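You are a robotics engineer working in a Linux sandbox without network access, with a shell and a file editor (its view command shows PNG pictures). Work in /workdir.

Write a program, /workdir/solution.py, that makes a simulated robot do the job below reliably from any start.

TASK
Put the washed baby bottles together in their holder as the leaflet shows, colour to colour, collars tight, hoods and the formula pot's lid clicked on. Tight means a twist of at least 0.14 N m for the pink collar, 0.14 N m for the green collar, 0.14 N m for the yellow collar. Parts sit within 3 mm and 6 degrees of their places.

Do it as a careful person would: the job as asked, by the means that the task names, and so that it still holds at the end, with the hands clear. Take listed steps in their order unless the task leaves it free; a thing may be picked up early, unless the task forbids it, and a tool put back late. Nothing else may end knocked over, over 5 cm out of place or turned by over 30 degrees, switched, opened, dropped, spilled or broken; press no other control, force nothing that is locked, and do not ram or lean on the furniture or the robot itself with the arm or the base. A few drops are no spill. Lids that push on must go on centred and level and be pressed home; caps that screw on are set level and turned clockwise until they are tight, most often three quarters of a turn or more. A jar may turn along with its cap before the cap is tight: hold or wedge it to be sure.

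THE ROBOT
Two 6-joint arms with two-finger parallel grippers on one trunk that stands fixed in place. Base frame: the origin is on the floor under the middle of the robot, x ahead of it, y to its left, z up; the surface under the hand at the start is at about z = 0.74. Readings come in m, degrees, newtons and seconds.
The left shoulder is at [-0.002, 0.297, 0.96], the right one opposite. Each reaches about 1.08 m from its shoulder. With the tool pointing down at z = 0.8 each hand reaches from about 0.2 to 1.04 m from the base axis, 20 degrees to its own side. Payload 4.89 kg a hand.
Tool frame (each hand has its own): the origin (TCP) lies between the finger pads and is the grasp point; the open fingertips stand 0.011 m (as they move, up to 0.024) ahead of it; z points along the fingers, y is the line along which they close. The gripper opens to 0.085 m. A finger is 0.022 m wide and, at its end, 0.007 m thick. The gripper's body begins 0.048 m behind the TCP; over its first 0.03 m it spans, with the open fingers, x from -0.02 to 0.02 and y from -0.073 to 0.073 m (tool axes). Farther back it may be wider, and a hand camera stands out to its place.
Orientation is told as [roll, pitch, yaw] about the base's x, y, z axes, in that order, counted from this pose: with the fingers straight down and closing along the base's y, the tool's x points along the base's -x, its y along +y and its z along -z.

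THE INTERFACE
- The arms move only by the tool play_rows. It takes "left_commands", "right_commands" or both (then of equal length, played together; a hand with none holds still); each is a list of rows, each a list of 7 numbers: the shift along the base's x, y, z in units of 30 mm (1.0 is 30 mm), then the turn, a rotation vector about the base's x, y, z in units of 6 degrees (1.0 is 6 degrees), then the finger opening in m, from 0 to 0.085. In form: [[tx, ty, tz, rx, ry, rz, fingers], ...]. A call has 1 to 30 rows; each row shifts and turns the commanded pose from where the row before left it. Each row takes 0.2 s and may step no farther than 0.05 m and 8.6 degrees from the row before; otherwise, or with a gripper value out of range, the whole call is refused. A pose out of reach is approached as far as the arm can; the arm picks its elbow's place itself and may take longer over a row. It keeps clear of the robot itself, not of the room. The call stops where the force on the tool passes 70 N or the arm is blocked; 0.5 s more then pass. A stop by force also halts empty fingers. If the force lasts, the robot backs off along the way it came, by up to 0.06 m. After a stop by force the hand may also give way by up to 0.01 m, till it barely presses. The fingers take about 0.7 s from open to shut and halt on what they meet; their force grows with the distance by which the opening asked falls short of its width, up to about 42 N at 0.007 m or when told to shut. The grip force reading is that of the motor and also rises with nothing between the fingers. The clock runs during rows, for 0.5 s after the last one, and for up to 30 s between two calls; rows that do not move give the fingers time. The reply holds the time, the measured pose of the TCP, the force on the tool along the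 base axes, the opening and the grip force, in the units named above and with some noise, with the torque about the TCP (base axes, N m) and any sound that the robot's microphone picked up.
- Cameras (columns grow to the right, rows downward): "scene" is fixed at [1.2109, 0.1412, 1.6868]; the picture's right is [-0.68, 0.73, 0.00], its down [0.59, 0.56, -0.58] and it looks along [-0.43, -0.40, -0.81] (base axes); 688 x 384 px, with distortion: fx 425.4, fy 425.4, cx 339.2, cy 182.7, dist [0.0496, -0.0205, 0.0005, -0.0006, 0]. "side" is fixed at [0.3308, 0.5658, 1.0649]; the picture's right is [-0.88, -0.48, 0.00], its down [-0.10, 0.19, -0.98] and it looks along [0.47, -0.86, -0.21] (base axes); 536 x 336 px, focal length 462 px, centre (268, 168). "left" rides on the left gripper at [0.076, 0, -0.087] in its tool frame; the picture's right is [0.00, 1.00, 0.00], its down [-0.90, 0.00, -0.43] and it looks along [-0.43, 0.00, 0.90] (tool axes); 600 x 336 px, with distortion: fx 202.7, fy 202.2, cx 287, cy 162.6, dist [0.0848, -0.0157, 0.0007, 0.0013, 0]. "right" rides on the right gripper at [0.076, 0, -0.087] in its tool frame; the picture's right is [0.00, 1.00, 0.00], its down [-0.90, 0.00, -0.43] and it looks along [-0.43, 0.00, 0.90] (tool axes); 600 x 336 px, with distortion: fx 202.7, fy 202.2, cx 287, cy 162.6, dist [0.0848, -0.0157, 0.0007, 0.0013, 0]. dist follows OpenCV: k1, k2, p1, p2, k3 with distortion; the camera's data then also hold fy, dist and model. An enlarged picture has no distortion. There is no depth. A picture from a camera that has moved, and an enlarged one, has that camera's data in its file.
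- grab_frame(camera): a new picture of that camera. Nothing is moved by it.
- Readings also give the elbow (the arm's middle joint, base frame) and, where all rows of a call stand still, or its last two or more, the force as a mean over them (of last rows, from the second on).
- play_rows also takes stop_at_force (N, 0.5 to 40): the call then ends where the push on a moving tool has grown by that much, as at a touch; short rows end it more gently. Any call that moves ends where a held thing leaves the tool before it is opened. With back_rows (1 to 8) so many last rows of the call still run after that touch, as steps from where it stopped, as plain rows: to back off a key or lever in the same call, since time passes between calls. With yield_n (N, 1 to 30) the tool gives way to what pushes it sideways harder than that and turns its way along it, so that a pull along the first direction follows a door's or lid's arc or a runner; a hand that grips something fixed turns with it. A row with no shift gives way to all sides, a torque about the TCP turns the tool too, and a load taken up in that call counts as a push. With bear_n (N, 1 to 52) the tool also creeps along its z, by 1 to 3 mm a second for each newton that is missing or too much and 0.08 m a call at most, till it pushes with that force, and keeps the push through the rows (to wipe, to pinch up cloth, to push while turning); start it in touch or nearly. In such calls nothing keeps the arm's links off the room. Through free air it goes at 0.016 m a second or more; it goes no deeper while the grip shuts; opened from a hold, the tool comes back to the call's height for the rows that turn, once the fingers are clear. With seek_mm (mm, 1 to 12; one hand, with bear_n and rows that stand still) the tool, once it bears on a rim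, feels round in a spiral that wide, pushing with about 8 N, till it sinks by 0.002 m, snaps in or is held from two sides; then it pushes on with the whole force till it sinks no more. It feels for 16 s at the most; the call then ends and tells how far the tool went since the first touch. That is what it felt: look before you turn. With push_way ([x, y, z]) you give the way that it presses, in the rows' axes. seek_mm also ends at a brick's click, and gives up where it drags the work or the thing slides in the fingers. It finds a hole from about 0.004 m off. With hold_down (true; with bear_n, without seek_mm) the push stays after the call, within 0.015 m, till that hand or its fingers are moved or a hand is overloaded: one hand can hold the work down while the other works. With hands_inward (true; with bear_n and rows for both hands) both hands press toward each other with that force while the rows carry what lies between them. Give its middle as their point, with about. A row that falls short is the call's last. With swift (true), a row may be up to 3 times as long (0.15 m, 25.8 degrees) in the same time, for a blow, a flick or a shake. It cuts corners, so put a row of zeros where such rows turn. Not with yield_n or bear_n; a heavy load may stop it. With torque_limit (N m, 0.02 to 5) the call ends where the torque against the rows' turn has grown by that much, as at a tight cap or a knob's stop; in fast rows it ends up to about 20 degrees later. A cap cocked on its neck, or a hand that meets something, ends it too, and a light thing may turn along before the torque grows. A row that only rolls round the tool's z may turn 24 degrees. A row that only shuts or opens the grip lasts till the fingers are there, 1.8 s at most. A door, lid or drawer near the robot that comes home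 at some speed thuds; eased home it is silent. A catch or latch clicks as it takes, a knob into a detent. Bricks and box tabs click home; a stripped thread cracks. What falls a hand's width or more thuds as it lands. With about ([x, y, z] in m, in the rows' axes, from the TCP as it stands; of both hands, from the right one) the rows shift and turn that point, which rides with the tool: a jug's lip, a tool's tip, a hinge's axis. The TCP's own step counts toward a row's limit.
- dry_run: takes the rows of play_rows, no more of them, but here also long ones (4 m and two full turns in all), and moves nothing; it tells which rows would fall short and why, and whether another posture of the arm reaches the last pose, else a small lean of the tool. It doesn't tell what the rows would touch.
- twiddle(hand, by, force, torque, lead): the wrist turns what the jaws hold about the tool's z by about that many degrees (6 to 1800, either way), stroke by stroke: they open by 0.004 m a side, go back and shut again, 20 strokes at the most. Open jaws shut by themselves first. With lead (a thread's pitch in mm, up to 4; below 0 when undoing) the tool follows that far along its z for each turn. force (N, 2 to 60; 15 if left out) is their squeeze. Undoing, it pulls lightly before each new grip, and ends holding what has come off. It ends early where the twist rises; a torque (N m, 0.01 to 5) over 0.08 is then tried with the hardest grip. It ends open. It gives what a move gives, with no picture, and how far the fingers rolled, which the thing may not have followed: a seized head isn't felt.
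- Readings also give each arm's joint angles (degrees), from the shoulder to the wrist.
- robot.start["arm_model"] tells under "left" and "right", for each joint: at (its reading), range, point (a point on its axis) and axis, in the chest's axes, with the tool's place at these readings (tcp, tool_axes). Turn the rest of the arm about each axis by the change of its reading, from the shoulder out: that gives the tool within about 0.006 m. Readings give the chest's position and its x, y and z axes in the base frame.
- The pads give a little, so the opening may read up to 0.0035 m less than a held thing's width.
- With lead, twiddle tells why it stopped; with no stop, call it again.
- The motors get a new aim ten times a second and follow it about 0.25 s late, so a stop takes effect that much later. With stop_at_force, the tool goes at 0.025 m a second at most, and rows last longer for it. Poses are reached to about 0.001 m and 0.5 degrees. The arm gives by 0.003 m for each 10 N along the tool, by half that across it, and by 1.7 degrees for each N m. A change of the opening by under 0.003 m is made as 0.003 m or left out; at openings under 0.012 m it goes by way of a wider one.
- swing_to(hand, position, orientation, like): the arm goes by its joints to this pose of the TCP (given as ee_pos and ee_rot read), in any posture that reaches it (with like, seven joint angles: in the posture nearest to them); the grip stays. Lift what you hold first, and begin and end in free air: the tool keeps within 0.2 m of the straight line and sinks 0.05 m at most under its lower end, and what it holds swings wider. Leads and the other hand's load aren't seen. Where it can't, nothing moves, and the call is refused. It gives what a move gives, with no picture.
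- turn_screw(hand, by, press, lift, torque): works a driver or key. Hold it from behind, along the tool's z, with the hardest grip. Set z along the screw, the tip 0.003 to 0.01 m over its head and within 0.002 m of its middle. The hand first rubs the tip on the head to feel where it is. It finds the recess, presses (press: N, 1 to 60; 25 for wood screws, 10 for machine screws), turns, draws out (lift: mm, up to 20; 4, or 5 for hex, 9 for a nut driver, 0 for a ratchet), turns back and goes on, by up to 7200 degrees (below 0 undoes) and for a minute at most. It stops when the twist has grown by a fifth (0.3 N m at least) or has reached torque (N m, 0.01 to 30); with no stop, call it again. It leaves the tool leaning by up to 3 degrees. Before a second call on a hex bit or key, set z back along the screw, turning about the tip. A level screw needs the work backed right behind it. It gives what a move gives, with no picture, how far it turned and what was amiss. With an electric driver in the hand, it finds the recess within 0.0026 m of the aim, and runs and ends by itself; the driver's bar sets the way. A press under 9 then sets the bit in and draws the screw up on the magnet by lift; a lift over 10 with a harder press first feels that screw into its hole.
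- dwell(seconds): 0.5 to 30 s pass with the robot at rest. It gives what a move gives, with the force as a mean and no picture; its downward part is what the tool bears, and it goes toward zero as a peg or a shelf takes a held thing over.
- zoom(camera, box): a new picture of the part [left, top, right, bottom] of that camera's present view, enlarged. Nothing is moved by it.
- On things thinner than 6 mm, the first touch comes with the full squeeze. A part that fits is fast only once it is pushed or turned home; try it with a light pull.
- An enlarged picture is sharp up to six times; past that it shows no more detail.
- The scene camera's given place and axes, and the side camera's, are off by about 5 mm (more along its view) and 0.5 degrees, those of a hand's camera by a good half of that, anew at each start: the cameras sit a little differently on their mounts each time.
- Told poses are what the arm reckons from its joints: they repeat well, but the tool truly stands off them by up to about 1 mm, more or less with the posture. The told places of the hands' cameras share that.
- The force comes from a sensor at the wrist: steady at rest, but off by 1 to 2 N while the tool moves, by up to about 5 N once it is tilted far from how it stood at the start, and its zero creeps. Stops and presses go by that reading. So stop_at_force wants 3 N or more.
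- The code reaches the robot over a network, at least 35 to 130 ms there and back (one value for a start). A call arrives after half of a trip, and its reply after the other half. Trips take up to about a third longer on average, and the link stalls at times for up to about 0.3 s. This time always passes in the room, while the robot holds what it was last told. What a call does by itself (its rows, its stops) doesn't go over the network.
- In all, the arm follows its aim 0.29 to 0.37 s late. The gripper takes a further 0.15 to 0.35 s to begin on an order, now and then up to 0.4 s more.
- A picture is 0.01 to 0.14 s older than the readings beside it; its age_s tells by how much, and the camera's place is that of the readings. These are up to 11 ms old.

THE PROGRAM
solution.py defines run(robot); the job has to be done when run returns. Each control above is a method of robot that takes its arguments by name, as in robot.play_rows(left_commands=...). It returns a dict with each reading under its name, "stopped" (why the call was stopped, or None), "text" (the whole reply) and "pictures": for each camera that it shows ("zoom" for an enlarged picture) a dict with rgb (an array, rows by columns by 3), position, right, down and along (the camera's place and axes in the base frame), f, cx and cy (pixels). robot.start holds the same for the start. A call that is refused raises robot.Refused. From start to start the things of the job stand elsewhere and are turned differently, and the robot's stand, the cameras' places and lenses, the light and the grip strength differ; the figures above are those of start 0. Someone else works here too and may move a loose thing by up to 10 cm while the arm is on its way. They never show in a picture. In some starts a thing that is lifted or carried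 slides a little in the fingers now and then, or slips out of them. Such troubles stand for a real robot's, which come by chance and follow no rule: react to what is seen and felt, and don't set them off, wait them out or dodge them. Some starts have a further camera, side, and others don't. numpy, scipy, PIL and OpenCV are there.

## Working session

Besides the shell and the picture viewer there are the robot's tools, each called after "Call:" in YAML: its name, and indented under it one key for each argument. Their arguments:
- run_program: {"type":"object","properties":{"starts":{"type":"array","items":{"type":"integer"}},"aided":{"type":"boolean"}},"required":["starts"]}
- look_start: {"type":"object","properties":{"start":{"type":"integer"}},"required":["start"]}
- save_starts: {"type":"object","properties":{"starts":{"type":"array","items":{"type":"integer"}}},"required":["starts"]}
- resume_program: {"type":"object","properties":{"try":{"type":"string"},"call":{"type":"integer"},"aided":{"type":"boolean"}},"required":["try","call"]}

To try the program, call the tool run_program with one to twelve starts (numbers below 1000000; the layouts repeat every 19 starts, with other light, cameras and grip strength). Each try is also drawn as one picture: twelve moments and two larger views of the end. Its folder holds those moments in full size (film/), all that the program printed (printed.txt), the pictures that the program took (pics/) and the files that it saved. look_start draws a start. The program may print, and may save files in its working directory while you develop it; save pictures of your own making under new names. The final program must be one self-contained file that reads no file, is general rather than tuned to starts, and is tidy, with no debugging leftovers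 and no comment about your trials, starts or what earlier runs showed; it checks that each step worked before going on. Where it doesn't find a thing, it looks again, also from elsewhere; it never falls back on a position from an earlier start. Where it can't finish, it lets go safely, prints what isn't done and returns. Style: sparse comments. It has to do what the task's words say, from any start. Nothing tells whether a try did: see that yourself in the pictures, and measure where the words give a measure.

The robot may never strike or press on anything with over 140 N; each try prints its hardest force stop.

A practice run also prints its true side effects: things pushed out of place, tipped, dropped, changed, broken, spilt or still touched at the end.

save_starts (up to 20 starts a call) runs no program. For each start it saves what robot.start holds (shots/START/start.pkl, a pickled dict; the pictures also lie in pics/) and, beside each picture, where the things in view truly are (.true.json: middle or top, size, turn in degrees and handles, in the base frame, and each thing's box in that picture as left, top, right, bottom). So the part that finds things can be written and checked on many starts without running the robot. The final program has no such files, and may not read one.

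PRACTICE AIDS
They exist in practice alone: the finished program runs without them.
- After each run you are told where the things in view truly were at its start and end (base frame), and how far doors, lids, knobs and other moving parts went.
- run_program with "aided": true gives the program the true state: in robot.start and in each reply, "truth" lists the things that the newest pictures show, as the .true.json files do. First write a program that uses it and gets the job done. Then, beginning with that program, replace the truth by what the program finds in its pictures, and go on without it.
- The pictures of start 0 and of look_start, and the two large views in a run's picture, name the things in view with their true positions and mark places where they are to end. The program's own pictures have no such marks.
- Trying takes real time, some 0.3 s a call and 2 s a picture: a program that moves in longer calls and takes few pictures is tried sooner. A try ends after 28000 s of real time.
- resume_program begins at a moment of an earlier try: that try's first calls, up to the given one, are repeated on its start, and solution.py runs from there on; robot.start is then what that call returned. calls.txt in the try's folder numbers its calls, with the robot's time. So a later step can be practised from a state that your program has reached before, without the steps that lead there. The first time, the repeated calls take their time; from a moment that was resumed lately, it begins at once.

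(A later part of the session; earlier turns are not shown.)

```bash
cd /workdir; ls; wc -l src/*.py dbg.py; cat runs/027_start1/log.txt | head -200
```

```text
__pycache__
cam.py
dbg.py
dev.py
dv.py
e1.py
e2.py
e3.py
e4.py
e5.py
e6.py
ec.py
ed.py
p1.py
p2.py
p3.py
p4.py
p5.py
p6.py
p7.py
p8.py
pics
runs
shots
solution.py
src
start0
t1.py
t10.py
t11.py
t12.py
t13.py
t14.py
t15.py
t16.py
t17.py
t18.py
t19.py
t2.py
t20.py
t21.py
t22.py
t23.py
t24.py
t3.py
t4.py
t5.py
t6.py
t7.py
t8.py
t9.py
tile.py
truth.py
v
  234 src/a.py
  323 src/b.py
  365 src/c.py
   26 src/cam0.py
  107 src/core0.py
  334 src/d.py
   98 src/fit0.py
   54 dbg.py
 1541 total
9/v3 holder [0.658 -0.305] 0.8941 0.9473 [0.006 -0.001 -0.002] [0.003 -0.002 -0.000]
25/v11 take right bottle pink [0.692 -0.685 0.795] 0.8998 err [1.3, 0.2, -0.0] tilt 0/0 open 0.07
31/v11   width 0.049 40
34/v12   in hand 0.9722 [-1.38 -0.083 1.44] [0.026 1.36 -0.012] err [1.7, -0.8, 0.1] tilt 1/0
36/v12   set down [0.520 -0.160 0.795] -4.982e-05
40/v13 take right bottle pink [0.520 -0.159 0.795] 0.8135 err [1.3, -0.1, 0.0] tilt 0/0 open 0.07
46/v13   width 0.0502 40.5
49/v14   holder [-0.862 -0.140] 0.6225
49/v14   in hand 0.8443 [-0.607 0.096 -0.306] [0.150 -0.053 -0.000] err [0.5, -0.8, 0.2] tilt 0/0
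54/v14   lowered 0.0004136 [0.200 -0.100 0.900]
57/v15   inspect free 0.6071 [0.065 -0.172 -2.22] 2.574 err [1.5, -0.2, -2.2] tilt 3/0
57/v15   inspect 0.6071 [-0.229 -0.902 -0.000] err [1.2, -0.9, -0.0] tilt 0/0
59/v16 take right bottle green [0.591 -0.061 0.795] 0.8645 err [0.2, -0.4, -0.0] tilt 0/0 open 0.07
65/v16   width 0.0498 40.8
68/v17   holder [-0.339 -0.230] 0.3422
68/v17   in hand 0.881 [0.078 0.987 -0.611] [0.442 -0.235 0.000] err [1.1, -0.9, 0.0] tilt 0/0
73/v17   lowered -7.331e-05 [0.600 0.200 0.100]
76/v18   inspect free 0.5 [3.82 11.4 5.79] 11.73 err [3.9, 11.4, 5.8] tilt 12/0
76/v18   inspect 0.6549 [-0.014 -0.625 -0.000] err [0.1, -0.7, -0.0] tilt 0/0
78/v19 take right bottle yellow [0.573 -0.303 0.795] 0.6278 err [0.3, -0.7, -0.0] tilt 0/0 open 0.07
84/v19   width 0.049 40.4
87/v20   holder [0.987 -0.258] 0.3103
87/v20   in hand 0.897 [-0.949 0.584 -0.158] [-0.226 0.093 0.000] err [0.8, -0.9, -0.3] tilt 0/1
92/v20   lowered 0.0001653 [0.500 0.000 1]
95/v21   inspect free 0.6286 [0.620 -0.514 -2.04] 2.057 err [0.3, -0.5, -2.0] tilt 2/0
95/v21   inspect 0.6403 [0.719 -0.776 -0.000] err [0.4, -0.8, -0.0] tilt 0/0
97/v22 take right tube blue [0.787 0.044 0.752] 0.9061 err [0.4, 0.2, 0.7] tilt 80/80 open 0.054
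101/v22   width 0.0312 39.8
104/v23   holder [-1.52 -0.255] 0.6133
104/v23   in hand 0.775 [-3.44 0.105 1.97] [0.559 -1.25 0.798] err [0.1, -0.2, -3.2] tilt 1/0
109/v23   lowered 0.004244 [0.000 -0.600 1.9]
115/v23   tap -0.0005364
117/v24   inspect free 0.6607 [-0.292 -0.175 -5.68] 4.145 err [-0.1, -1.1, -5.2] tilt 4/0
117/v24   inspect 0.4717 [0.282 1.2 -0.000] err [0.5, 0.3, 0.5] tilt 0/0
119/v25 take right tube blue [0.835 -0.020 0.752] 0.8411 err [0.8, -0.2, 0.7] tilt 80/81 open 0.021
124/v25   width 0.0076 40.8
127/v26   in hand 1 [-1.58 -0.307 0.218] [0.059 -0.348 0.335] err [1.4, -0.5, -0.0] tilt 80/80
129/v26   set down [0.520 -0.160 0.752] -0.0008216
133/v27 take right tube blue [0.520 -0.165 0.752] 0.8285 err [0.6, -5.8, 0.7] tilt 80/81 open 0.054
139/v27   width 0.0312 40.9
142/v28   holder [-0.972 -0.718] 0.3684
142/v28   in hand 0.7027 [-2.31 -0.292 2.71] [0.947 1.6 0.795] err [-4.6, -3.2, -4.1] tilt 2/9
144/v28   lowered 0.004927 [0.500 0.500 0.700]
150/v28   tap -0.0003364
152/v29   inspect free 0.8182 [-0.672 2.41 -2.43] 6.549 err [0.4, 1.8, -1.9] tilt 7/0
152/v29   inspect 0.72 [-0.567 0.469 -0.000] err [0.5, -0.2, 0.5] tilt 0/0
154/v30 take right tube blue [0.783 -0.163 0.752] 0.8921 err [1.0, 0.2, 0.7] tilt 80/80 open 0.054
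160/v30   width 0.0315 40.7
164/v31   in hand 0.9333 [0.458 0.454 2.3] [0.044 3.81 -0.249] err [0.4, -0.4, -1.9] tilt 84/81
166/v31   set down [0.520 -0.160 0.752] -0.001958
170/v32 take right tube blue [0.521 -0.158 0.752] 0.8364 err [0.8, -0.6, 0.7] tilt 80/81 open 0.054
176/v32   width 0.0315 40.4
179/v33   holder [-0.217 -0.854] 0.4161
179/v33   in hand 0.8467 [1.3 -0.334 -0.332] [0.492 -0.628 -0.412] err [0.6, -0.1, -0.5] tilt 1/1
184/v33   lowered 0.007727 [0.000 -0.300 1.9]
190/v33   tap -0.0005364
192/v34   inspect free 1 [-0.538 0.081 -5.01] 6.207 err [0.9, -0.7, -4.5] tilt 6/0
192/v34   inspect 0.6731 [-0.350 0.305 -0.000] err [1.1, -0.5, 0.5] tilt 0/0
194/v35 take right teat amber [0.506 -0.269 0.759] 0.9055 err [1.1, -0.5, -0.0] tilt 0/0 open 0.053
200/v35   width 0.0236 3.9
203/v36   holder [-0.533 -0.007] 0.6554
203/v36   in hand 0.7931 [-3.78 -0.077 5.34] [-0.243 6.37 0.000] err [-3.1, 1.5, -6.2] tilt 6/1
205/v36   lowered 0.002143 [-0.200 0.100 -0.900]
208/v37   inspect free 0.9375 [-1.08 -0.040 0.730] 1.231 err [0.4, 0.2, 0.7] tilt 1/0
208/v37   inspect 0.89 [-1.61 0.182 -0.000] err [-0.1, 0.4, -0.0] tilt 0/0
210/v38 take right teat amber [0.531 -0.579 0.759] 0.8909 err [0.6, -0.6, -0.0] tilt 0/0 open 0.053
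216/v38   width 0.0232 3.7
219/v39   holder [-0.219 0.105] 0.6439
219/v39   in hand 0.7308 [0.273 -0.644 -0.657] [-0.219 -1.46 -0.000] err [0.8, -0.0, -1.0] tilt 1/3
224/v39   lowered 0.006838 [0.100 -0.400 0.100]
227/v40   inspect free 0.9375 [1.31 -0.235 0.349] 0.2623 err [0.8, -0.4, 0.3] tilt 0/0
227/v40   inspect 0.9184 [1.22 -0.129 0.000] err [0.7, -0.3, 0.0] tilt 0/0
229/v41 take right teat amber [0.557 -0.472 0.759] 0.9097 err [0.7, 0.0, -0.0] tilt 0/0 open 0.053
235/v41   width 0.0232 3.7
238/v42   holder [0.189 -0.094] 0.6673
238/v42   in hand 0.8033 [-6.39 0.557 8.25] [0.200 11.9 -0.000] err [-5.0, 3.4, -9.7] tilt 12/2
242/v42   lowered -0.001274 [-0.300 -0.400 2.8]
243/v42    ! None heard: thud
245/v43   inspect free 0 [0.000 0.000 0.000] 0 err [0.1, -80.5, 0.0] tilt 0/0
245/v43   inspect 0 [0.000 0.000 0.000] err [0.1, -80.5, 0.0] tilt 0/0
247/v44 take right collar pink [0.384 -0.076 0.750] 0.8728 err [1.0, -0.2, 0.0] tilt 0/0 open 0.068
253/v44   width 0.0471 40.5
256/v45   holder [-0.870 0.049] 0.6522
256/v45   in hand 0.8611 [1.98 0.106 -2.2] [0.047 1.44 -0.000] err [1.4, -2.1, 2.3] tilt 1/0
261/v45   lowered 0.006814 [-0.200 -0.300 1.4]
262/v45   seek 0.005614 [-0.139 -0.630] None
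274/v45   stroke 330 0.003 [-0.100 0.070 0.000] 0.0475 None
283/v45   stroke 270 0.005 [-0.060 0.090 0.030] 0.0471 None
302/v45   twists [0.140 0.170 0.210 0.150 0.100 0.130 0.280 0.240 0.120 0.250]
307/v46   inspect free 0.5865 [-0.169 -1.82 4.06] 2.843 err [1.1, -2.8, 4.1] tilt 3/0
307/v46   inspect 0.5267 [-0.965 0.701 0.000] err [0.3, -0.2, 0.0] tilt 0/0
309/v47 take right collar green [0.674 -0.585 0.750] 0.8802 err [1.4, 0.1, 0.0] tilt 0/0 open 0.068
315/v47   width 0.0475 40.5
318/v48   holder [-0.649 -0.636] 0.6926
318/v48   in hand 1 [2.01 0.268 -1.91] [0.021 1.51 0.002] err [0.8, -1.6, 1.7] tilt 2/0
323/v48   lowered 0.0173 [-0.200 0.700 0.000]
324/v48   seek 0.005895 [-0.598 -0.912] stopped in row 4 (right hand): it sank and bears again, or is held from two sides; the commanded pose is now the measured one
335/v48   stroke 330 0.0027 [-0.060 -0.070 0.010] 0.0475 None
346/v48   stroke 270 0.0043 [0.080 0.030 0.010] 0.0475 None
367/v48   twists [0.130 0.170 0.170 0.160 0.090 0.080 0.290 0.220 0.230 0.210 0.140 0.260]
372/v49   inspect free 0.5115 [-2.18 -3.03 3.77] 0.9248 err [-0.1, -2.7, 3.8] tilt 1/0
372/v49   inspect 0.4385 [-2.13 0.219 0.000] err [-0.1, 0.6, 0.0] tilt 0/0
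374/v50 take right collar yellow [0.747 -0.492 0.750] 0.8975 err [1.0, -0.4, 0.0] tilt 0/0 open 0.068
380/v50   width 0.0467 40.6
383/v51   holder [-1.21 -1.26] 0.6935
383/v51   in hand 1 [1.47 0.111 -1.31] [-0.019 2.93 0.000] err [2.0, -2.1, 2.3] tilt 3/0
388/v51   lowered 0.01641 [-0.400 0.300 0.900]
389/v51   seek 0.01611 [-0.954 -0.031] None
399/v51   stroke 330 0.0027 [0.020 -0.040 0.010] 0.0429 None
410/v51   stroke 270 0.0043 [0.040 0.140 0.060] 0.0429 None
427/v51   twists [0.070 0.180 0.260 0.180 0.020 0.200 0.450 0.250]
432/v52   inspect free 0.637 [-1.95 -1.93 3] 0.5292 err [1.5, -1.7, 3.0] tilt 1/0
432/v52   inspect 0.6058 [-2.38 -0.126 0.000] err [1.1, 0.1, 0.0] tilt 0/0
436/v54 take right hood pink [0.786 -0.354 0.763] 0.8706 err [0.7, -0.3, 0.0] tilt 0/0 open 0.068
442/v54   width 0.0479 41
445/v55   holder [-2.55 -1.02] 0.6212
445/v55   in hand 0.809 [0.324 0.491 -1.45] [-0.145 3.93 0.000] err [1.5, -1.3, 1.4] tilt 4/0
450/v55   lowered 0.003508 [0.700 0.100 1.1]
451/v55   seek 0.002808 [0.522 -0.553] None
452/v55    ! None heard: snap
452/v55   pressed 0.000608 heard: snap
456/v56   inspect free 0.7935 [1.06 -0.684 1.78] 6.851 err [1.3, -0.9, 1.8] tilt 7/0
456/v56   inspect 0.7047 [-0.133 0.121 0.000] err [0.1, -0.1, 0.0] tilt 0/0
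458/v57 take right hood green [0.488 -0.416 0.763] 0.8438 err [0.7, -0.2, -0.0] tilt 0/0 open 0.068
464/v57   width 0.0475 40.7
467/v58   holder [-2.28 -0.776] 0.5933
467/v58   in hand 0.6854 [0.360 0.308 -0.026] [-0.333 4.39 -0.000] err [-0.0, -0.6, -0.0] tilt 5/1
472/v58   lowered 0.002491 [1.3 -0.400 0.700]
473/v58   seek 0.001891 [-2.25 3.03] None
474/v58    ! None heard: snap
474/v58   pressed -0.0004091 heard: snap
478/v59   inspect free 0.6376 [-0.385 1.05 -0.390] 1.94 err [-0.4, 0.6, -0.4] tilt 2/0
478/v59   inspect 0.6443 [-0.158 0.972 -0.000] err [-0.2, 0.5, -0.0] tilt 0/0
482/v61 take right hood yellow [0.597 0.052 0.763] 0.7833 err [1.1, -0.6, 0.0] tilt 0/0 open 0.068
488/v61   width 0.0475 40.7
491/v62   holder [-1.83 -0.418] 0.6706
491/v62   in hand 0.9213 [-2.2 -0.700 0.160] [-0.047 9.35 -0.000] err [1.0, 1.0, -0.2] tilt 10/0
496/v62   lowered 0.01142 [0.200 -0.600 1.1]
497/v62   seek 0.008724 [-3.04 -3.28] None
498/v62   pressed 0.006524 
502/v63   inspect free 0.7551 [-3.09 -5.49 3.33] 6.97 err [1.0, -0.4, -0.7] tilt 7/12
502/v63   inspect 0.5906 [-1.56 -3.16 0.000] err [2.5, 1.9, -4.0] tilt 0/12
504/v64 take right pot purple [0.492 -0.648 0.771] 0.85 err [0.3, -0.1, -0.0] tilt 0/0 open 0.07
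510/v64   width 0.049 40.5
513/v65   holder [-1.28 -0.373] 0.5441
513/v65   in hand 0.918 [0.755 -1.03 0.708] [-0.128 -0.910 0.023] err [0.8, -0.4, -0.5] tilt 1/0
518/v65   lowered 0.02208 [-1.2 0.100 0.900]
519/v65   seek -0.0008175 [-2.02 -2.48] stopped in row 4 (right hand): it sank and bears again, or is held from two sides; the commanded pose is now the measured one
522/v66   inspect free 0.7059 [-1.41 -2.6 -0.284] 1.786 err [0.9, -0.6, -0.3] tilt 2/0
522/v66   inspect 0.71 [-2.08 -2.83 -0.000] err [0.3, -0.9, -0.0] tilt 0/0
524/v67 take right lid purple [0.836 -0.573 0.746] 0.9437 T? open 0.074
530/v67   width 0.0551 40.5
533/v68   holder [-1.44 -2.08] 0.5409
533/v68   in hand 0.8182 [-0.317 0.067 -0.947] [-0.010 -1.46 -0.001] T?
538/v68   lowered 0.006317 [0.400 0.400 0.000]
539/v68   seek 0.001317 [-1.08 -2.64] None
540/v68    ! None heard: snap
540/v68   pressed -0.001783 heard: snap
544/v69   inspect free 0.632 [-0.910 -0.549 1.96] 5.249 T?
544/v69   inspect 0.584 [-0.774 -0.824 0.000] T?
```

```bash
cd /workdir; cat src/a.py
```

```text
"""Puts the baby bottles and the formula pot together in their holder."""
from collections import Counter, namedtuple

import cv2
import numpy as np
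from scipy.ndimage import map_coordinates
from scipy.spatial.transform import Rotation

TABLE = 0.74
UP = np.array([0.0, 0.0, 1.0])

# Outlines of the parts: (radius, height) from the foot up.
PROFILES = {
    'bottle': [(0.0225, 0), (0.025, 0.0025), (0.025, 0.084), (0.0235, 0.089), (0.0172, 0.097), (0.0172, 0.11)],
    'tube': [(0.003, 0), (0.004, 0.002), (0.004, 0.066), (0.0135, 0.078), (0.0135, 0.08), (0.017, 0.08),
             (0.017, 0.083), (0.0108, 0.083), (0.0108, 0.092), (0.0098, 0.093)],
    'teat': [(0.0165, 0), (0.0165, 0.003), (0.013, 0.003), (0.013, 0.011), (0.0118, 0.017), (0.009, 0.0215),
             (0.0055, 0.026), (0.005, 0.029), (0.0056, 0.033), (0.0036, 0.038)],
    'collar': [(0.023, 0), (0.023, 0.012), (0.0208, 0.012), (0.0208, 0.019), (0.02, 0.02)],
    'hood': [(0.0235, 0), (0.0235, 0.037), (0.0222, 0.042), (0.018, 0.046)],
    'pot': [(0.023, 0), (0.025, 0.002), (0.025, 0.062)],
    'lid': [(0.027, 0), (0.027, 0.012), (0.026, 0.013)],
    'ring': [(0.0313, 0), (0.0313, 0.0001)],
}
# How far down a part the fingers reach, and its width there.
BITES = {'bottle': (0.054, 0.05), 'tube': (0.072, 0.033), 'teat': (0.005, 0.024), 'collar': (0.003, 0.048),
         'hood': (0.014, 0.048), 'pot': (0.035, 0.05), 'lid': (0.002, 0.054)}
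# Height of each part's foot over the table once it is fitted.
SEATS = {'bottle': 0.006, 'tube': 0.036, 'teat': 0.119, 'collar': 0.105, 'hood': 0.117, 'pot': 0.006, 'lid': 0.06}
CARRIERS = {'tube': 'bottle', 'teat': 'tube', 'collar': 'bottle', 'hood': 'collar', 'lid': 'pot'}
WELLS = {'pink': 0.12, 'green': 0.04, 'yellow': -0.04, 'purple': -0.12}
HOLDER = np.array([0.086, 0.33, 0.0323])
RACK, RACK_HOLES = np.array([0.045, 0.169, 0.045]), (-0.062, 0, 0.062)
OWN_COLOURS = {'tube': 'blue', 'teat': 'amber'}
STEPS = [(kind, well) for kind in ('bottle', 'tube', 'teat', 'collar', 'hood')
         for well in ('pink', 'green', 'yellow')] + [('pot', 'purple'), ('lid', 'purple')]

# The workplace, counted from the holder's middle: boxes as x0, x1, y0, y1, height.
WALLS = [(-1.5, 0.6, -0.7, -0.425, 2), (0.38, 0.6, -0.7, 1.5, 2)]
TAP_BOARD = (-0.125, -0.025, 0.385, 0.53, 0.015)
CLUTTER = [TAP_BOARD, (-0.102, -0.048, 0.423, 0.477, 0.1),
           (-0.087, -0.057, 0.45, 0.6, 0.085), (0.018, 0.068, 0.39, 0.44, 0.025), (0.015, 0.075, 0.47, 0.67, 0.05),
           (0.105, 0.135, 0.42, 0.55, 0.02), (-0.16, -0.12, 0.555, 0.595, 0.06), (-0.4, -0.1, 0.63, 0.9, 0.04)]
LEAFLETS = [(-0.21, 0.21), (0.328, 0.747)]
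LEAFLET_FEET, LEAFLET_LEAN, LEAFLET_LENGTH = np.arange(0.15, 0.19, 0.002), np.radians(30), 0.31
TABLE_EDGES = np.array([[-0.4, -0.42], [0.37, 0.56]])


class Trouble(Exception):
    """A step did not go as it should."""


# ---------------------------------------------------------------- geometry

def rot(axis, angle):
    angle = np.asarray(angle, float)
    i, j = (axis + 1) % 3, (axis + 2) % 3
    R = np.zeros(angle.shape + (3, 3))
    R[..., axis, axis] = 1
    R[..., i, i] = R[..., j, j] = np.cos(angle)
    R[..., j, i], R[..., i, j] = np.sin(angle), -np.sin(angle)
    return R


def turn(vector):
    return Rotation.from_rotvec(vector).as_matrix()


def rotvec(R):
    return Rotation.from_matrix(R).as_rotvec()


def pose(point, R=np.eye(3)):
    point = np.asarray(point, float)
    T = np.zeros(np.broadcast_shapes(point.shape[:-1], R.shape[:-2]) + (4, 4))
    T[..., :3, :3], T[..., :3, 3], T[..., 3, 3] = R, point, 1
    return T


def shifted(T, shift):
    return pose(T[..., :3, 3] + shift, T[..., :3, :3])


def backed(T, distance):
    return shifted(T, -distance * T[..., :3, 2])


def turned(T, R, centre):
    return pose(centre + R @ (T[:3, 3] - centre), R @ T[:3, :3])


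def apply(T, points):
    return points @ np.swapaxes(T[..., :3, :3], -1, -2) + T[..., None, :3, 3]


def between(A, B):
    return B[:3, 3] - A[:3, 3], rotvec(B[:3, :3] @ A[:3, :3].T)


def norm(v):
    return np.linalg.norm(v, axis=-1)


def box(frame, x0, x1, y0, y1, height):
    return frame @ pose([(x0 + x1) / 2, (y0 + y1) / 2, 0]), np.array([(x1 - x0) / 2, (y1 - y0) / 2, height])


def gap(points, solids):
    """Distance to the nearest solid. A solid is a pose and half sizes: three for a box, two for a cylinder."""
    nearest = np.ones(points.shape[:-1])
    for T, half in solids:
        d = (points - T[:3, 3]) @ T[:3, :3]
        over = [np.abs(d[..., k]) for k in range(3)] if len(half) == 3 else \
            [np.hypot(d[..., 0], d[..., 1]), np.abs(d[..., 2])]
        over = [o - h for o, h in zip(over, half)]
        outside = np.sqrt(sum(np.maximum(o, 0) ** 2 for o in over))
        nearest = np.minimum(nearest, outside + np.minimum(np.max(over, 0), 0))
    return nearest


class Part:
    """A round part. Its frame has its origin at the foot, z along the axis and y level."""

    def __init__(self, kind, colour, foot, axis=UP, hidden=0.0):
        self.kind, self.colour, self.hidden, self.certainty = kind, colour, hidden, 0.0
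        self.radius, self.length = np.max(PROFILES[kind], axis=0)
        self.move(foot, axis)

    def move(self, foot, axis):
        self.foot, self.axis = np.array(foot, float), np.array(axis, float)
        self.heading = np.arctan2(axis[1], axis[0])
        self.tilt = np.arctan2(np.hypot(axis[0], axis[1]), axis[2])
        self.frame = pose(foot, rot(2, self.heading) @ rot(1, self.tilt))
        self.middle = self.at(self.length / 2)

    def at(self, height):
        return self.foot + self.axis * height

    def copy(self, shift=0.0):
        return Part(self.kind, self.colour, self.foot + shift, self.axis, self.hidden)

    def carried(self, T):
        return Part(self.kind, self.colour, T[:3, :3] @ self.foot + T[:3, 3], T[:3, :3] @ self.axis, self.hidden)

    def profile(self):
        """The outline of what shows; the hidden length at the foot is left out."""
        profile = np.array(PROFILES[self.kind], float)
        first = (np.interp(self.hidden, profile[:, 1], profile[:, 0]), self.hidden)
        return np.array([first] + [p for p in profile if p[1] > self.hidden])

    def solids(self):
        spans = {'tube': [(0.004, 0, 0.07), (0.017, 0.07, 0.093)], 'teat': [(0.0165, 0, 0.02), (0.007, 0.02, 0.038)]}
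        return [(shifted(self.frame, self.axis * (low + high) / 2), np.array([radius, (high - low) / 2]))
                for radius, low, high in spans.get(self.kind, [(self.radius, 0, self.length)])]

    def spheres(self):
        if self.kind == 'tube':
            return np.array([(0, 0, z, 0.006) for z in np.arange(0.004, 0.07, 0.01)] + [(0, 0, 0.082, 0.017)])
        r = min(0.012, self.length / 2)
        return np.array([((self.radius - r) * np.cos(a), (self.radius - r) * np.sin(a), z, r + 0.001)
                         for z in np.linspace(r, self.length - r, int(self.length / 0.02) + 1)
                         for a in np.arange(8) * np.pi / 4])


# ---------------------------------------------------------------- the arms

MIRROR = {'right': np.array([1.0, 1, 1]), 'left': np.array([1.0, -1, 1])}
SHOULDER = np.array([0.06, -0.42, 0.96])
UPPER_ARM, FOREARM, WRIST_1, WRIST_2, WRIST_3 = 0.425, 0.392, 0.134, 0.1, 0.242
JOINT_RANGE = np.radians([[-100, -60, 10, -50, 20, -168], [100, 106, 156, 262, 160, 168]])
FLANGE = np.array([[-1.0, 0, 0], [0, 0, 1], [0, 1, 0]])
CAMERA = np.array([0.076, 0, -0.087])


def tool_axes(yaw, slant=0.0):
    """Fingers down, slanted towards the heading yaw, with the camera on the other side."""
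    return rot(2, yaw) @ rot(1, -np.asarray(slant, float)) @ np.diag([-1.0, 1, -1])


def forward(hand, q):
    """The tool's pose, and spheres (centres, radii) round the arm's links."""
    m = MIRROR[hand]
    R1 = rot(2, q[..., 0])
    R2 = R1 @ rot(1, q[..., 1])
    R3 = R2 @ rot(1, q[..., 2])
    R4 = R3 @ rot(1, -q[..., 3])
    R = R4 @ rot(0, -q[..., 4]) @ rot(1, q[..., 5]) @ FLANGE
    inward, fore = R1[..., 1], R3[..., 2]
    elbow = SHOULDER + UPPER_ARM * R2[..., 2]
    first = elbow + FOREARM * fore
    second = first + WRIST_1 * inward
    third = second + WRIST_2 * R4[..., 0]
    links = [(elbow + 0.03 * inward, 0.07), (elbow + 0.15 * inward, 0.075), (first - 0.012 * inward, 0.053),
             (first + 0.06 * inward, 0.048), (second - 0.015 * R4[..., 0], 0.055), (third, 0.05),
             (third - 0.02 * R[..., 2], 0.053)] + [(first - d * fore, 0.052) for d in (0.06, 0.13, 0.2, 0.28)]
    T = pose((third + WRIST_3 * R[..., 2]) * m, m[:, None] * R * m)
    return T, np.stack([c * m for c, _ in links], -2), np.array([r for _, r in links])


def inverse(hand, T):
    """Joint angles with the elbow up; NaN where the pose is out of reach."""
    m = MIRROR[hand]
    R = m[:, None] * T[..., :3, :3] * m
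    wrist = T[..., :3, 3] * m - WRIST_3 * R[..., 2] - SHOULDER
    out = np.hypot(wrist[..., 0], wrist[..., 1])
    with np.errstate(invalid='ignore'):
        q1 = np.arctan2(wrist[..., 1], wrist[..., 0]) - np.arcsin(WRIST_1 / out)
        R = rot(2, -q1) @ R
        q5 = np.arccos(np.clip(R[..., 1, 2], -1, 1))
        pitch = np.arctan2(-R[..., 0, 2], -R[..., 2, 2])
        r = np.sqrt(out ** 2 - WRIST_1 ** 2) - WRIST_2 * np.cos(pitch)
        z = wrist[..., 2] + WRIST_2 * np.sin(pitch)
        q3 = np.arccos((r * r + z * z - UPPER_ARM ** 2 - FOREARM ** 2) / (2 * UPPER_ARM * FOREARM))
        q2 = np.arctan2(r, z) - np.arctan2(FOREARM * np.sin(q3), UPPER_ARM + FOREARM * np.cos(q3))
        roll = rot(0, q5) @ rot(1, -pitch) @ R @ FLANGE.T
        q = np.stack([q1, q2, q3, q2 + q3 - pitch, q5, np.arctan2(roll[..., 0, 2], roll[..., 0, 0])], -1)
        return np.where(((q >= JOINT_RANGE[0]) & (q <= JOINT_RANGE[1])).all(-1, keepdims=True), q, np.nan)


def fingertip(opening):
    """How far the fingertips stand ahead of the TCP."""
    return np.sqrt(0.0575 ** 2 - (opening / 2 - 0.0055) ** 2) - 0.033


def gripper_spheres(opening):
    """Spheres (x, y, z, radius) round the gripper in the tool frame; those of the pads come first."""
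    y, tip = opening / 2, fingertip(opening)
    finger = [(0.006, y + 0.0035, tip - 0.005, 0.0055), (0.006, y + 0.004, tip - 0.015, 0.0065),
              (0.006, y + 0.007, tip - 0.028, 0.009), (0.008, y + 0.012, tip - 0.042, 0.012),
              (0.006, y + 0.022, tip - 0.052, 0.012), (0.005, y / 2 + 0.041, tip - 0.068, 0.013),
              (0.005, y / 5 + 0.051, tip - 0.091, 0.014)]
    body = [(0, 0.018, -0.069, 0.022), (0, -0.018, -0.069, 0.022), (0, 0, -0.112, 0.04), (0, 0, -0.145, 0.043),
            (0, 0, -0.19, 0.046), (0.081, 0, -0.092, 0.021), (0.052, 0, -0.105, 0.018), (-0.04, 0, -0.097, 0.023)]
    return np.array([(i * a, j * b, z, r) for a, b, z, r in finger for i in (1, -1) for j in (1, -1)] + body)
```

```bash
cd /workdir; cat src/b.py
```

```text
# ---------------------------------------------------------------- seeing

CHROMA = np.array([[0.866, -0.866, 0], [0.5, 0.5, -1]], np.float32)
# Hue, its spread and the least saturation, once the table is taken as white.
COLOURS = {'pink': (1, 36, 0.14), 'amber': (66, 22, 0.27), 'yellow': (78, 20, 0.27), 'green': (171, 42, 0.14),
           'blue': (242, 20, 0.25), 'purple': (286, 22, 0.2)}
# Collars are deeper in colour than this, the other parts of their colour paler.
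DEEP = {'pink': 0.335, 'green': 0.35, 'yellow': 0.515, 'amber': 0.52}


class View:
    def __init__(self, picture, mount=np.eye(4), white=None):
        rgb = np.asarray(picture['rgb'], np.float32)
        self.size = np.array(rgb.shape[1::-1])
        u, _, v = np.linalg.svd(np.array([picture['right'], picture['down'], picture['along']], float).T)
        self.told = pose(picture['position'], u @ v)
        self.focal = np.array([picture['f'], picture.get('fy', picture['f'])], float)
        self.centre = np.array([picture['cx'], picture['cy']], float)
        self.lens = np.array(picture.get('dist', np.zeros(5)), float)
        self.open = np.ones(rgb.shape[:2], np.uint8)
        self.remount(mount)
        self.white = self.table_colour(rgb) if white is None else white
        self.image = rgb / self.white.astype(np.float32)
        self.chroma = self.image @ CHROMA.T

    def table_colour(self, rgb):
        x, y = np.meshgrid(np.arange(0.45, 0.8, 0.006), np.arange(-0.55, 0.2, 0.006))
        points = np.c_[x.ravel(), y.ravel(), np.full(x.size, TABLE)]
        pixels = np.stack([self.sample(rgb[..., k], points) for k in range(3)], -1)
        pixels = pixels[pixels.min(1) > 0] if pixels.any() else rgb.reshape(-1, 3) + 1
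        pixels = pixels[pixels.mean(1) >= 0.6 * np.percentile(pixels.mean(1), 80)]
        white = np.median(pixels, 0)
        for _ in range(3):
            off = norm((pixels / white) @ CHROMA.T)
            white = np.median(pixels[off <= np.percentile(off, 70)], 0)
        return white

    def remount(self, mount):
        T = self.told @ mount
        self.eye, self.axes = T[:3, 3], T[:3, :3]

    def project(self, points):
        c = (points - self.eye) @ self.axes
        x, y = (np.clip(c[..., k] / np.maximum(c[..., 2], 1e-3), -2.2, 2.2) for k in (0, 1))
        k1, k2, p1, p2 = self.lens[:4]
        r = np.minimum(x * x + y * y, 3.2)
        radial = 1 + k1 * r + k2 * r * r
        return np.stack([x * radial + 2 * p1 * x * y + p2 * (r + 2 * x * x),
                         y * radial + p1 * (r + 2 * y * y) + 2 * p2 * x * y], -1) * self.focal + self.centre

    def onto(self, pixel, height):
        flat = cv2.undistortPoints(((pixel - self.centre) / self.focal).reshape(1, 1, 2), np.eye(3), self.lens)
        ray = self.axes @ np.append(flat.ravel(), 1)
        return self.eye + ray * (height - self.eye[2]) / min(ray[2], -1e-3)

    def sample(self, image, points):
        uv = self.project(points)
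        return map_coordinates(image, [uv[..., 1], uv[..., 0]], order=1, cval=0)

    def pixel(self, point):
        return norm(point - self.eye) / self.focal[0]

    def cover(self, centres, radii):
        """Marks what the given spheres hide."""
        ring = np.array([[np.cos(a), np.sin(a), 0] for a in np.arange(12) * np.pi / 6]) @ self.axes.T
        for centre, radius in zip(centres, radii):
            if (centre - self.eye) @ self.axes[:, 2] > 1.5 * radius:
                cv2.fillConvexPoly(self.open, self.project(centre + radius * ring).astype(np.int32), 0)

    def tint(self, colour):
        hue = np.radians(COLOURS[colour][0])
        return self.chroma @ np.float32([np.cos(hue), np.sin(hue)]), self.chroma @ np.float32([-np.sin(hue), np.cos(hue)])

    def segment(self):
        chroma = cv2.GaussianBlur(self.chroma, (0, 0), 0.7)
        hue, strength = np.degrees(np.arctan2(chroma[..., 1], chroma[..., 0])), norm(chroma)
        self.saturation = strength / (cv2.GaussianBlur(self.image.max(-1), (0, 0), 0.7) + 0.02)
        self.masks = {}
        for colour, (middle, spread, least) in COLOURS.items():
            mask = (np.abs((hue - middle + 180) % 360 - 180) < spread) & (self.saturation > least) & (strength > 0.06)
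            self.masks[colour] = cv2.morphologyEx(mask.astype(np.uint8) * self.open, cv2.MORPH_CLOSE, np.ones((3, 3)))
        self.unexplained = self.open.copy()

    def hide(self, T, half, colours=COLOURS):
        """Behind a block nothing can be told, except where one of the colours shows in front of it."""
        corners = apply(T, half * np.array([(x, y, z) for x in (-1, 1) for y in (-1, 0, 1) for z in (0, 1)]))
        if ((corners - self.eye) @ self.axes[:, 2]).min() > 0.02:
            block = cv2.fillConvexPoly(np.zeros_like(self.open), cv2.convexHull(self.project(corners).astype(np.int32)), 1)
            self.unexplained[block > sum(self.masks[colour] for colour in colours)] = 0

    def explain(self, part):
        mask = paint(project_circles(self, part), self.size)
        self.unexplained[cv2.dilate(mask, np.ones((5, 5))) > 0] = 0


def project_circles(view, part):
    a = np.arange(24) * np.pi / 12
    r, z = part.profile().T[:, :, None]
    return view.project(apply(part.frame, np.stack([r * np.cos(a), r * np.sin(a), z + 0 * a], -1)))


def paint(circles, size):
    mask = np.zeros(size[::-1], np.uint8)
    circles = (circles * 8).astype(np.int32)
    for a, b in zip(circles[:-1], circles[1:]):
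        cv2.fillConvexPoly(mask, cv2.convexHull(np.r_[a, b]), 1, shift=3)
    return mask


def window(image, low, high, stride):
    out = np.zeros((high - low)[::-1] * stride, np.float32)
    low, high = low * stride, high * stride
    a, b = np.maximum(low, 0), np.minimum(high, image.shape[::-1])
    if (b > a).all():
        out[a[1] - low[1]:b[1] - low[1], a[0] - low[0]:b[0] - low[0]] = image[a[1]:b[1], a[0]:b[0]]
    return np.ascontiguousarray(out[::stride, ::stride])


def match(view, part, search=2):
    """Slides the part's silhouette over its colour: the best score, the share in sight, the part moved there."""
    circles = project_circles(view, part)
    if (circles.max((0, 1)) < 0).any() or (circles.min((0, 1)) > view.size).any() or np.ptp(circles, axis=(0, 1)).max() > 400:
        return 0.0, 0.0, part
    stride = max(1, int(np.ptp(circles, axis=(0, 1)).min() / 18), search // 8)
    circles, search, cell = circles / stride, -(-search // stride), stride * view.pixel(part.middle)
    band = int(max(2, 0.005 / cell))
    low, high = circles.min((0, 1)).astype(int) - band - 1, circles.max((0, 1)).astype(int) + band + 2
    inner = paint(circles - low, high - low).astype(np.float32)
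    outer = cv2.dilate(inner, cv2.getStructuringElement(cv2.MORPH_ELLIPSE, (2 * band + 1,) * 2)) - inner
    if part.kind in ('collar', 'bottle'):
        bore = circles[-1 if (view.eye - part.middle) @ part.axis > 0 else 0] - low
        cv2.fillConvexPoly(inner, np.round(bore.mean(0) + 0.75 * (bore - bore.mean(0))).astype(np.int32), 0)
    known = window(view.unexplained, low - search, high + search, stride)
    colour = window(view.masks[part.colour], low - search, high + search, stride) * known
    filled, seen, spilt, around = (cv2.matchTemplate(image, template, cv2.TM_CCORR)
                                   for template in (inner, outer) for image in (colour, known))
    share = np.abs(seen) / max(inner.sum(), 1)
    score = filled / (seen + 1) - spilt / (around + 1)
    row, column = np.unravel_index(np.argmax(score * np.sqrt(share)), score.shape)
    shift, best = np.array([column, row]) - search, float(score[row, column])
    inside = inner * colour[row:row + inner.shape[0], column:column + inner.shape[1]] > 0
    if part.colour in DEEP and inside.any():
        deeper = np.median(window(view.saturation, low + shift, high + shift, stride)[inside]) - DEEP[part.colour]
        best -= np.clip(5 * (-deeper if part.kind == 'collar' else deeper), 0, 0.3)
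    moved = view.onto(view.project(part.middle) + shift * stride, part.middle[2])
    return best, float(share[row, column]), part.copy(moved - part.middle)


def outline(view, part):
    """Points on the part's outer silhouette, with their outward normals."""
    eye = (view.eye - part.foot) @ part.frame[:3, :3]
    profile = np.r_[[[0, part.hidden]], part.profile(), [[0, part.length]]]
    step = np.diff(profile, axis=0)
    normal = np.c_[step[:, 1], -step[:, 0]] / norm(step)[:, None]
    bearing = np.arctan2(eye[1], eye[0])
    facing = (profile[:-1, 0] * normal[:, 0] - normal[:, 1] * (eye[2] - profile[:-1, 1])) / \
        (normal[:, 0] * norm(eye[:2]) + 1e-12)
    half = np.arccos(np.clip(facing, -1, 1))
    points, normals = [], []
    for k, (r, z) in enumerate(profile[:-1]):
        if abs(facing[k]) < 1:
            n = int(norm(step[k]) / 0.0015) + 1
            side = profile[k] + np.outer((np.arange(n) + 0.5) / n, step[k])
            for a in (bearing - half[k], bearing + half[k]):
                spread = np.array([[np.cos(a), np.sin(a), 0], [0, 0, 1]])
                points.append(side @ spread)
                normals.append(np.tile(normal[k] @ spread, (n, 1)))
        if k > (part.hidden > 0) and step[k - 1, 0] * step[k, 1] > step[k - 1, 1] * step[k, 0]:
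            a = np.linspace(-np.pi, np.pi, int(r * 4000), endpoint=False)
            a = a[(np.abs(a) < half[k]) != (np.abs(a) < half[k - 1])] + bearing
            radial = np.c_[np.cos(a), np.sin(a), 0 * a]
            rim = r * radial + z * UP
            across = np.cross(np.cross(UP, radial), rim - eye)
            out, up = normal[k] + normal[k - 1]
            across *= np.sign((across * (out * radial + up * UP)).sum(1))[:, None]
            points.append(rim)
            normals.append(across / (norm(across)[:, None] + 1e-12))
    points, normals = apply(part.frame, np.concatenate(points)), np.concatenate(normals) @ part.frame[:3, :3].T
    free = (1 - paint(project_circles(view, part), view.size)) * view.open
    beside = view.sample(free, points + max(0.0012, 1.8 * view.pixel(part.middle)) * normals) > 0
    return points[beside], normals[beside]


def edges(view, part, reach):
    """Outline points, their normals, how far out the colour really ends there, and how many were tried."""
    points, normals = outline(view, part)
    step, flank = max(0.6 * view.pixel(part.middle), 0.0002), 3
    n = int(reach / step) + flank + 2
    t = np.arange(-n, n + 1) * step
    lines = points[:, None] + normals[:, None] * t[:, None]
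    along, across = (view.sample(image, lines) for image in view.tint(part.colour))
    along = np.maximum(along, 0)
    drop = (along[:, :-2] - along[:, 2:])[:, flank - 1:len(t) - flank - 1]
    first = np.argmax(drop * np.exp(-0.5 * (t[flank:-flank] / reach) ** 2), 1)
    row = np.arange(len(points))
    ramp = along[row[:, None], first[:, None] + np.arange(2 * flank + 1)]
    inside, outside = ramp[:, :1], ramp[:, -1:]
    level = np.clip((ramp - outside) / np.maximum(inside - outside, 1e-3), 0.25, 0.75) * 2 - 0.5
    offsets = t[first] + (level.sum(1) - 0.5) * step
    good = (inside[:, 0] > 0.1) & (outside[:, 0] < 0.45 * inside[:, 0])
    good &= np.abs(across[row, first]) < 0.6 * inside[:, 0]
    good &= view.sample(view.open, lines[row, first + 2 * flank]) > 0
    return points[good], normals[good], offsets[good], len(points)


def robust_step(J, offsets, scale, so_far, sigma):
    """Least squares that shrugs off strays and keeps the summed steps within about sigma."""
    J, x = J * sigma / scale, np.zeros(len(sigma))
    for _ in range(8):
        weight = 1 / (1 + (J @ x - offsets / scale) ** 2)
        x = np.linalg.solve((J.T * weight) @ J + np.eye(len(x)), (J.T * weight) @ offsets / scale - so_far / sigma)
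    return x * sigma


def fit(views, part, sigma, axes=np.eye(3), pivot=0.0, reaches=(0.006, 0.004, 0.002, 0.0012)):
    """Lays the part's outline on its edges, by shifts and turns along axes. Gives it and the share that fits."""
    part, sigma, total = part.copy(), np.append(np.maximum(sigma, 1e-6), 5e-5), np.zeros(7)
    for reach in reaches:
        found = [edges(view, part, reach) for view in views]
        points, normals, offsets = (np.concatenate([f[k] for f in found]) for k in range(3))
        if len(points) < 12:
            return part, 0.0
        centre = part.at(pivot)
        J = np.c_[normals @ axes, np.cross(points - centre, normals) @ axes, np.ones(len(points))]
        x = robust_step(J, offsets, reach / 4, total, sigma)
        total[:6] += x[:6]
        axis = turn(axes @ x[3:6]) @ part.axis
        part.move(centre + axes @ x[:3] - pivot * axis, axis)
    near = max(0.0006, 0.5 * views[0].pixel(part.middle))
    return part, (np.abs(J @ x - offsets) < near).sum() / sum(f[3] for f in found)


def fit_resting(views, part, reaches=(0.008, 0.005, 0.003, 0.002, 0.0012)):
    pivot = 0.0815 if part.kind == 'tube' else part.length / 2
    if abs(part.axis[2]) > 0.9:
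        return fit(views, part, [0.01, 0.01, 0, 0, 0, 0], pivot=pivot, reaches=reaches)
    return fit(views, part, [0.01, 0.01, 0, 0, 0, 0.3], rot(2, part.heading), pivot, reaches)


def rings(holder):
    return [Part('ring', colour, apply(holder, np.array([[0, y, HOLDER[2]]]))[0]) for colour, y in WELLS.items()]


CELL = 0.0025
GRID = np.stack(np.meshgrid(np.arange(0.3, 1.15, CELL), np.arange(-0.75, 0.5, CELL), [TABLE], indexing='ij'), -1)[:, :, 0]
RADII = np.hypot(*np.mgrid[-17:18, -17:18]) * CELL


def contrast(layer, on, beside):
    return cv2.filter2D(layer, -1, (on / on.sum() - beside / beside.sum()).astype(np.float32))


def best_row(maps, places, widest):
    """The pose at which marks at these places along y show best in their maps, and how well (0 to 1)."""
    best = (None, -1.0)
    for yaw in np.radians(np.arange(-widest, widest + 1, 1.5)):
        score = np.mean([np.roll(layer, (round(d * np.sin(yaw) / CELL), round(-d * np.cos(yaw) / CELL)), (0, 1))
                         for layer, d in zip(maps, places)], 0)
        i = np.unravel_index(np.argmax(score), score.shape)
        if score[i] > best[1]:
            best = (pose(GRID[i], rot(2, yaw)), score[i])
    return best


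def spot_holder(views):
    on, beside = np.abs(RADII - 0.029) < 0.003, np.abs(np.abs(RADII - 0.029) - 0.009) < 0.003
    maps = []
    for colour in WELLS:
        tints = (view.tint(colour) for view in views)
        layers = [view.sample(np.clip((along - np.abs(across)) / 0.12, 0, 1), GRID + UP * HOLDER[2])
                  for view, (along, across) in zip(views, tints)]
        maps.append(np.max([contrast(layer, on, beside) for layer in layers], 0))
    return best_row(maps, WELLS.values(), 40)


def spot_rack(views):
    """Finds the tube rack by its three dark holes."""
    total, count = 0, 1
    for view in views:
        grey, seen = (view.sample(image, GRID + UP * RACK[2]) for image in (view.image.max(-1), view.open))
        seen = cv2.erode(seen, np.ones((11, 11)))
        spot = contrast(np.clip(1 - grey / 0.6, 0, 1), RADII < 0.003, np.abs(RADII - 0.01) < 0.003)
        total, count = total + seen * spot, count + seen
    return best_row([total / count] * 3, RACK_HOLES, 90)


def spot_leaflet(views, room, y0, y1):
    """How far behind the holder a leaflet stands: where the views agree best on its print."""
    y, up = np.meshgrid(np.arange(y0 + 0.02, y1 - 0.02, 0.004), np.arange(0.03, 0.28, 0.004))
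    face = np.c_[up.ravel() * np.sin(LEAFLET_LEAN), y.ravel(), up.ravel() * np.cos(LEAFLET_LEAN)]
    points = apply(room, face + LEAFLET_FEET[:, None, None] * [1, 0, 0])
    prints = []
    for view in views:
        fine, coarse = (cv2.GaussianBlur(view.image[..., 1], (0, 0), blur) for blur in (1, 6))
        prints.append(view.sample(np.clip(fine - coarse, -0.1, 0.1) * cv2.erode(view.open, np.ones((15, 15))), points))
    return LEAFLET_FEET[np.argmax((np.sum(prints, 0) ** 2 - np.sum(np.square(prints), 0)).sum(1))]


def fit_holder(views, holder, mount, calibrate=False):
    """The holder's pose from its rings, the camera's mount if asked, and the share of the rings that fits."""
    sigma = np.r_[0.02, 0.02, 0.1, np.repeat([0.003, 0.005] if calibrate else [1e-7, 1e-7], 3), 0.0003]
    total = np.zeros(10)
    for reach in (0.008, 0.006, 0.004, 0.002, 0.0015, 0.0012):
        J, offsets, tried = [], [], 1
        for view in views:
            for ring in rings(holder):
                points, normals, offset, count = edges(view, ring, reach)
                J.append(np.c_[normals[:, :2], np.cross(points - holder[:3, 3], normals)[:, 2], -normals @ view.axes,
                               -np.cross(points - view.eye, normals) @ view.axes, np.ones(len(points))])
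                offsets.append(offset)
                tried += count
        J, offsets = np.concatenate(J), np.concatenate(offsets)
        if len(J) < 30:
            return holder, mount, 0.0
        x = robust_step(J, offsets, reach / 4, total, sigma)
        total[:9] += x[:9]
        holder = pose(holder[:3, 3] + [x[0], x[1], 0], rot(2, x[2]) @ holder[:3, :3])
        mount = mount @ pose(x[3:6], turn(x[6:9]))
        for view in views:
            view.remount(mount)
    return holder, mount, (np.abs(J @ x - offsets) < 0.0007).sum() / tried
```

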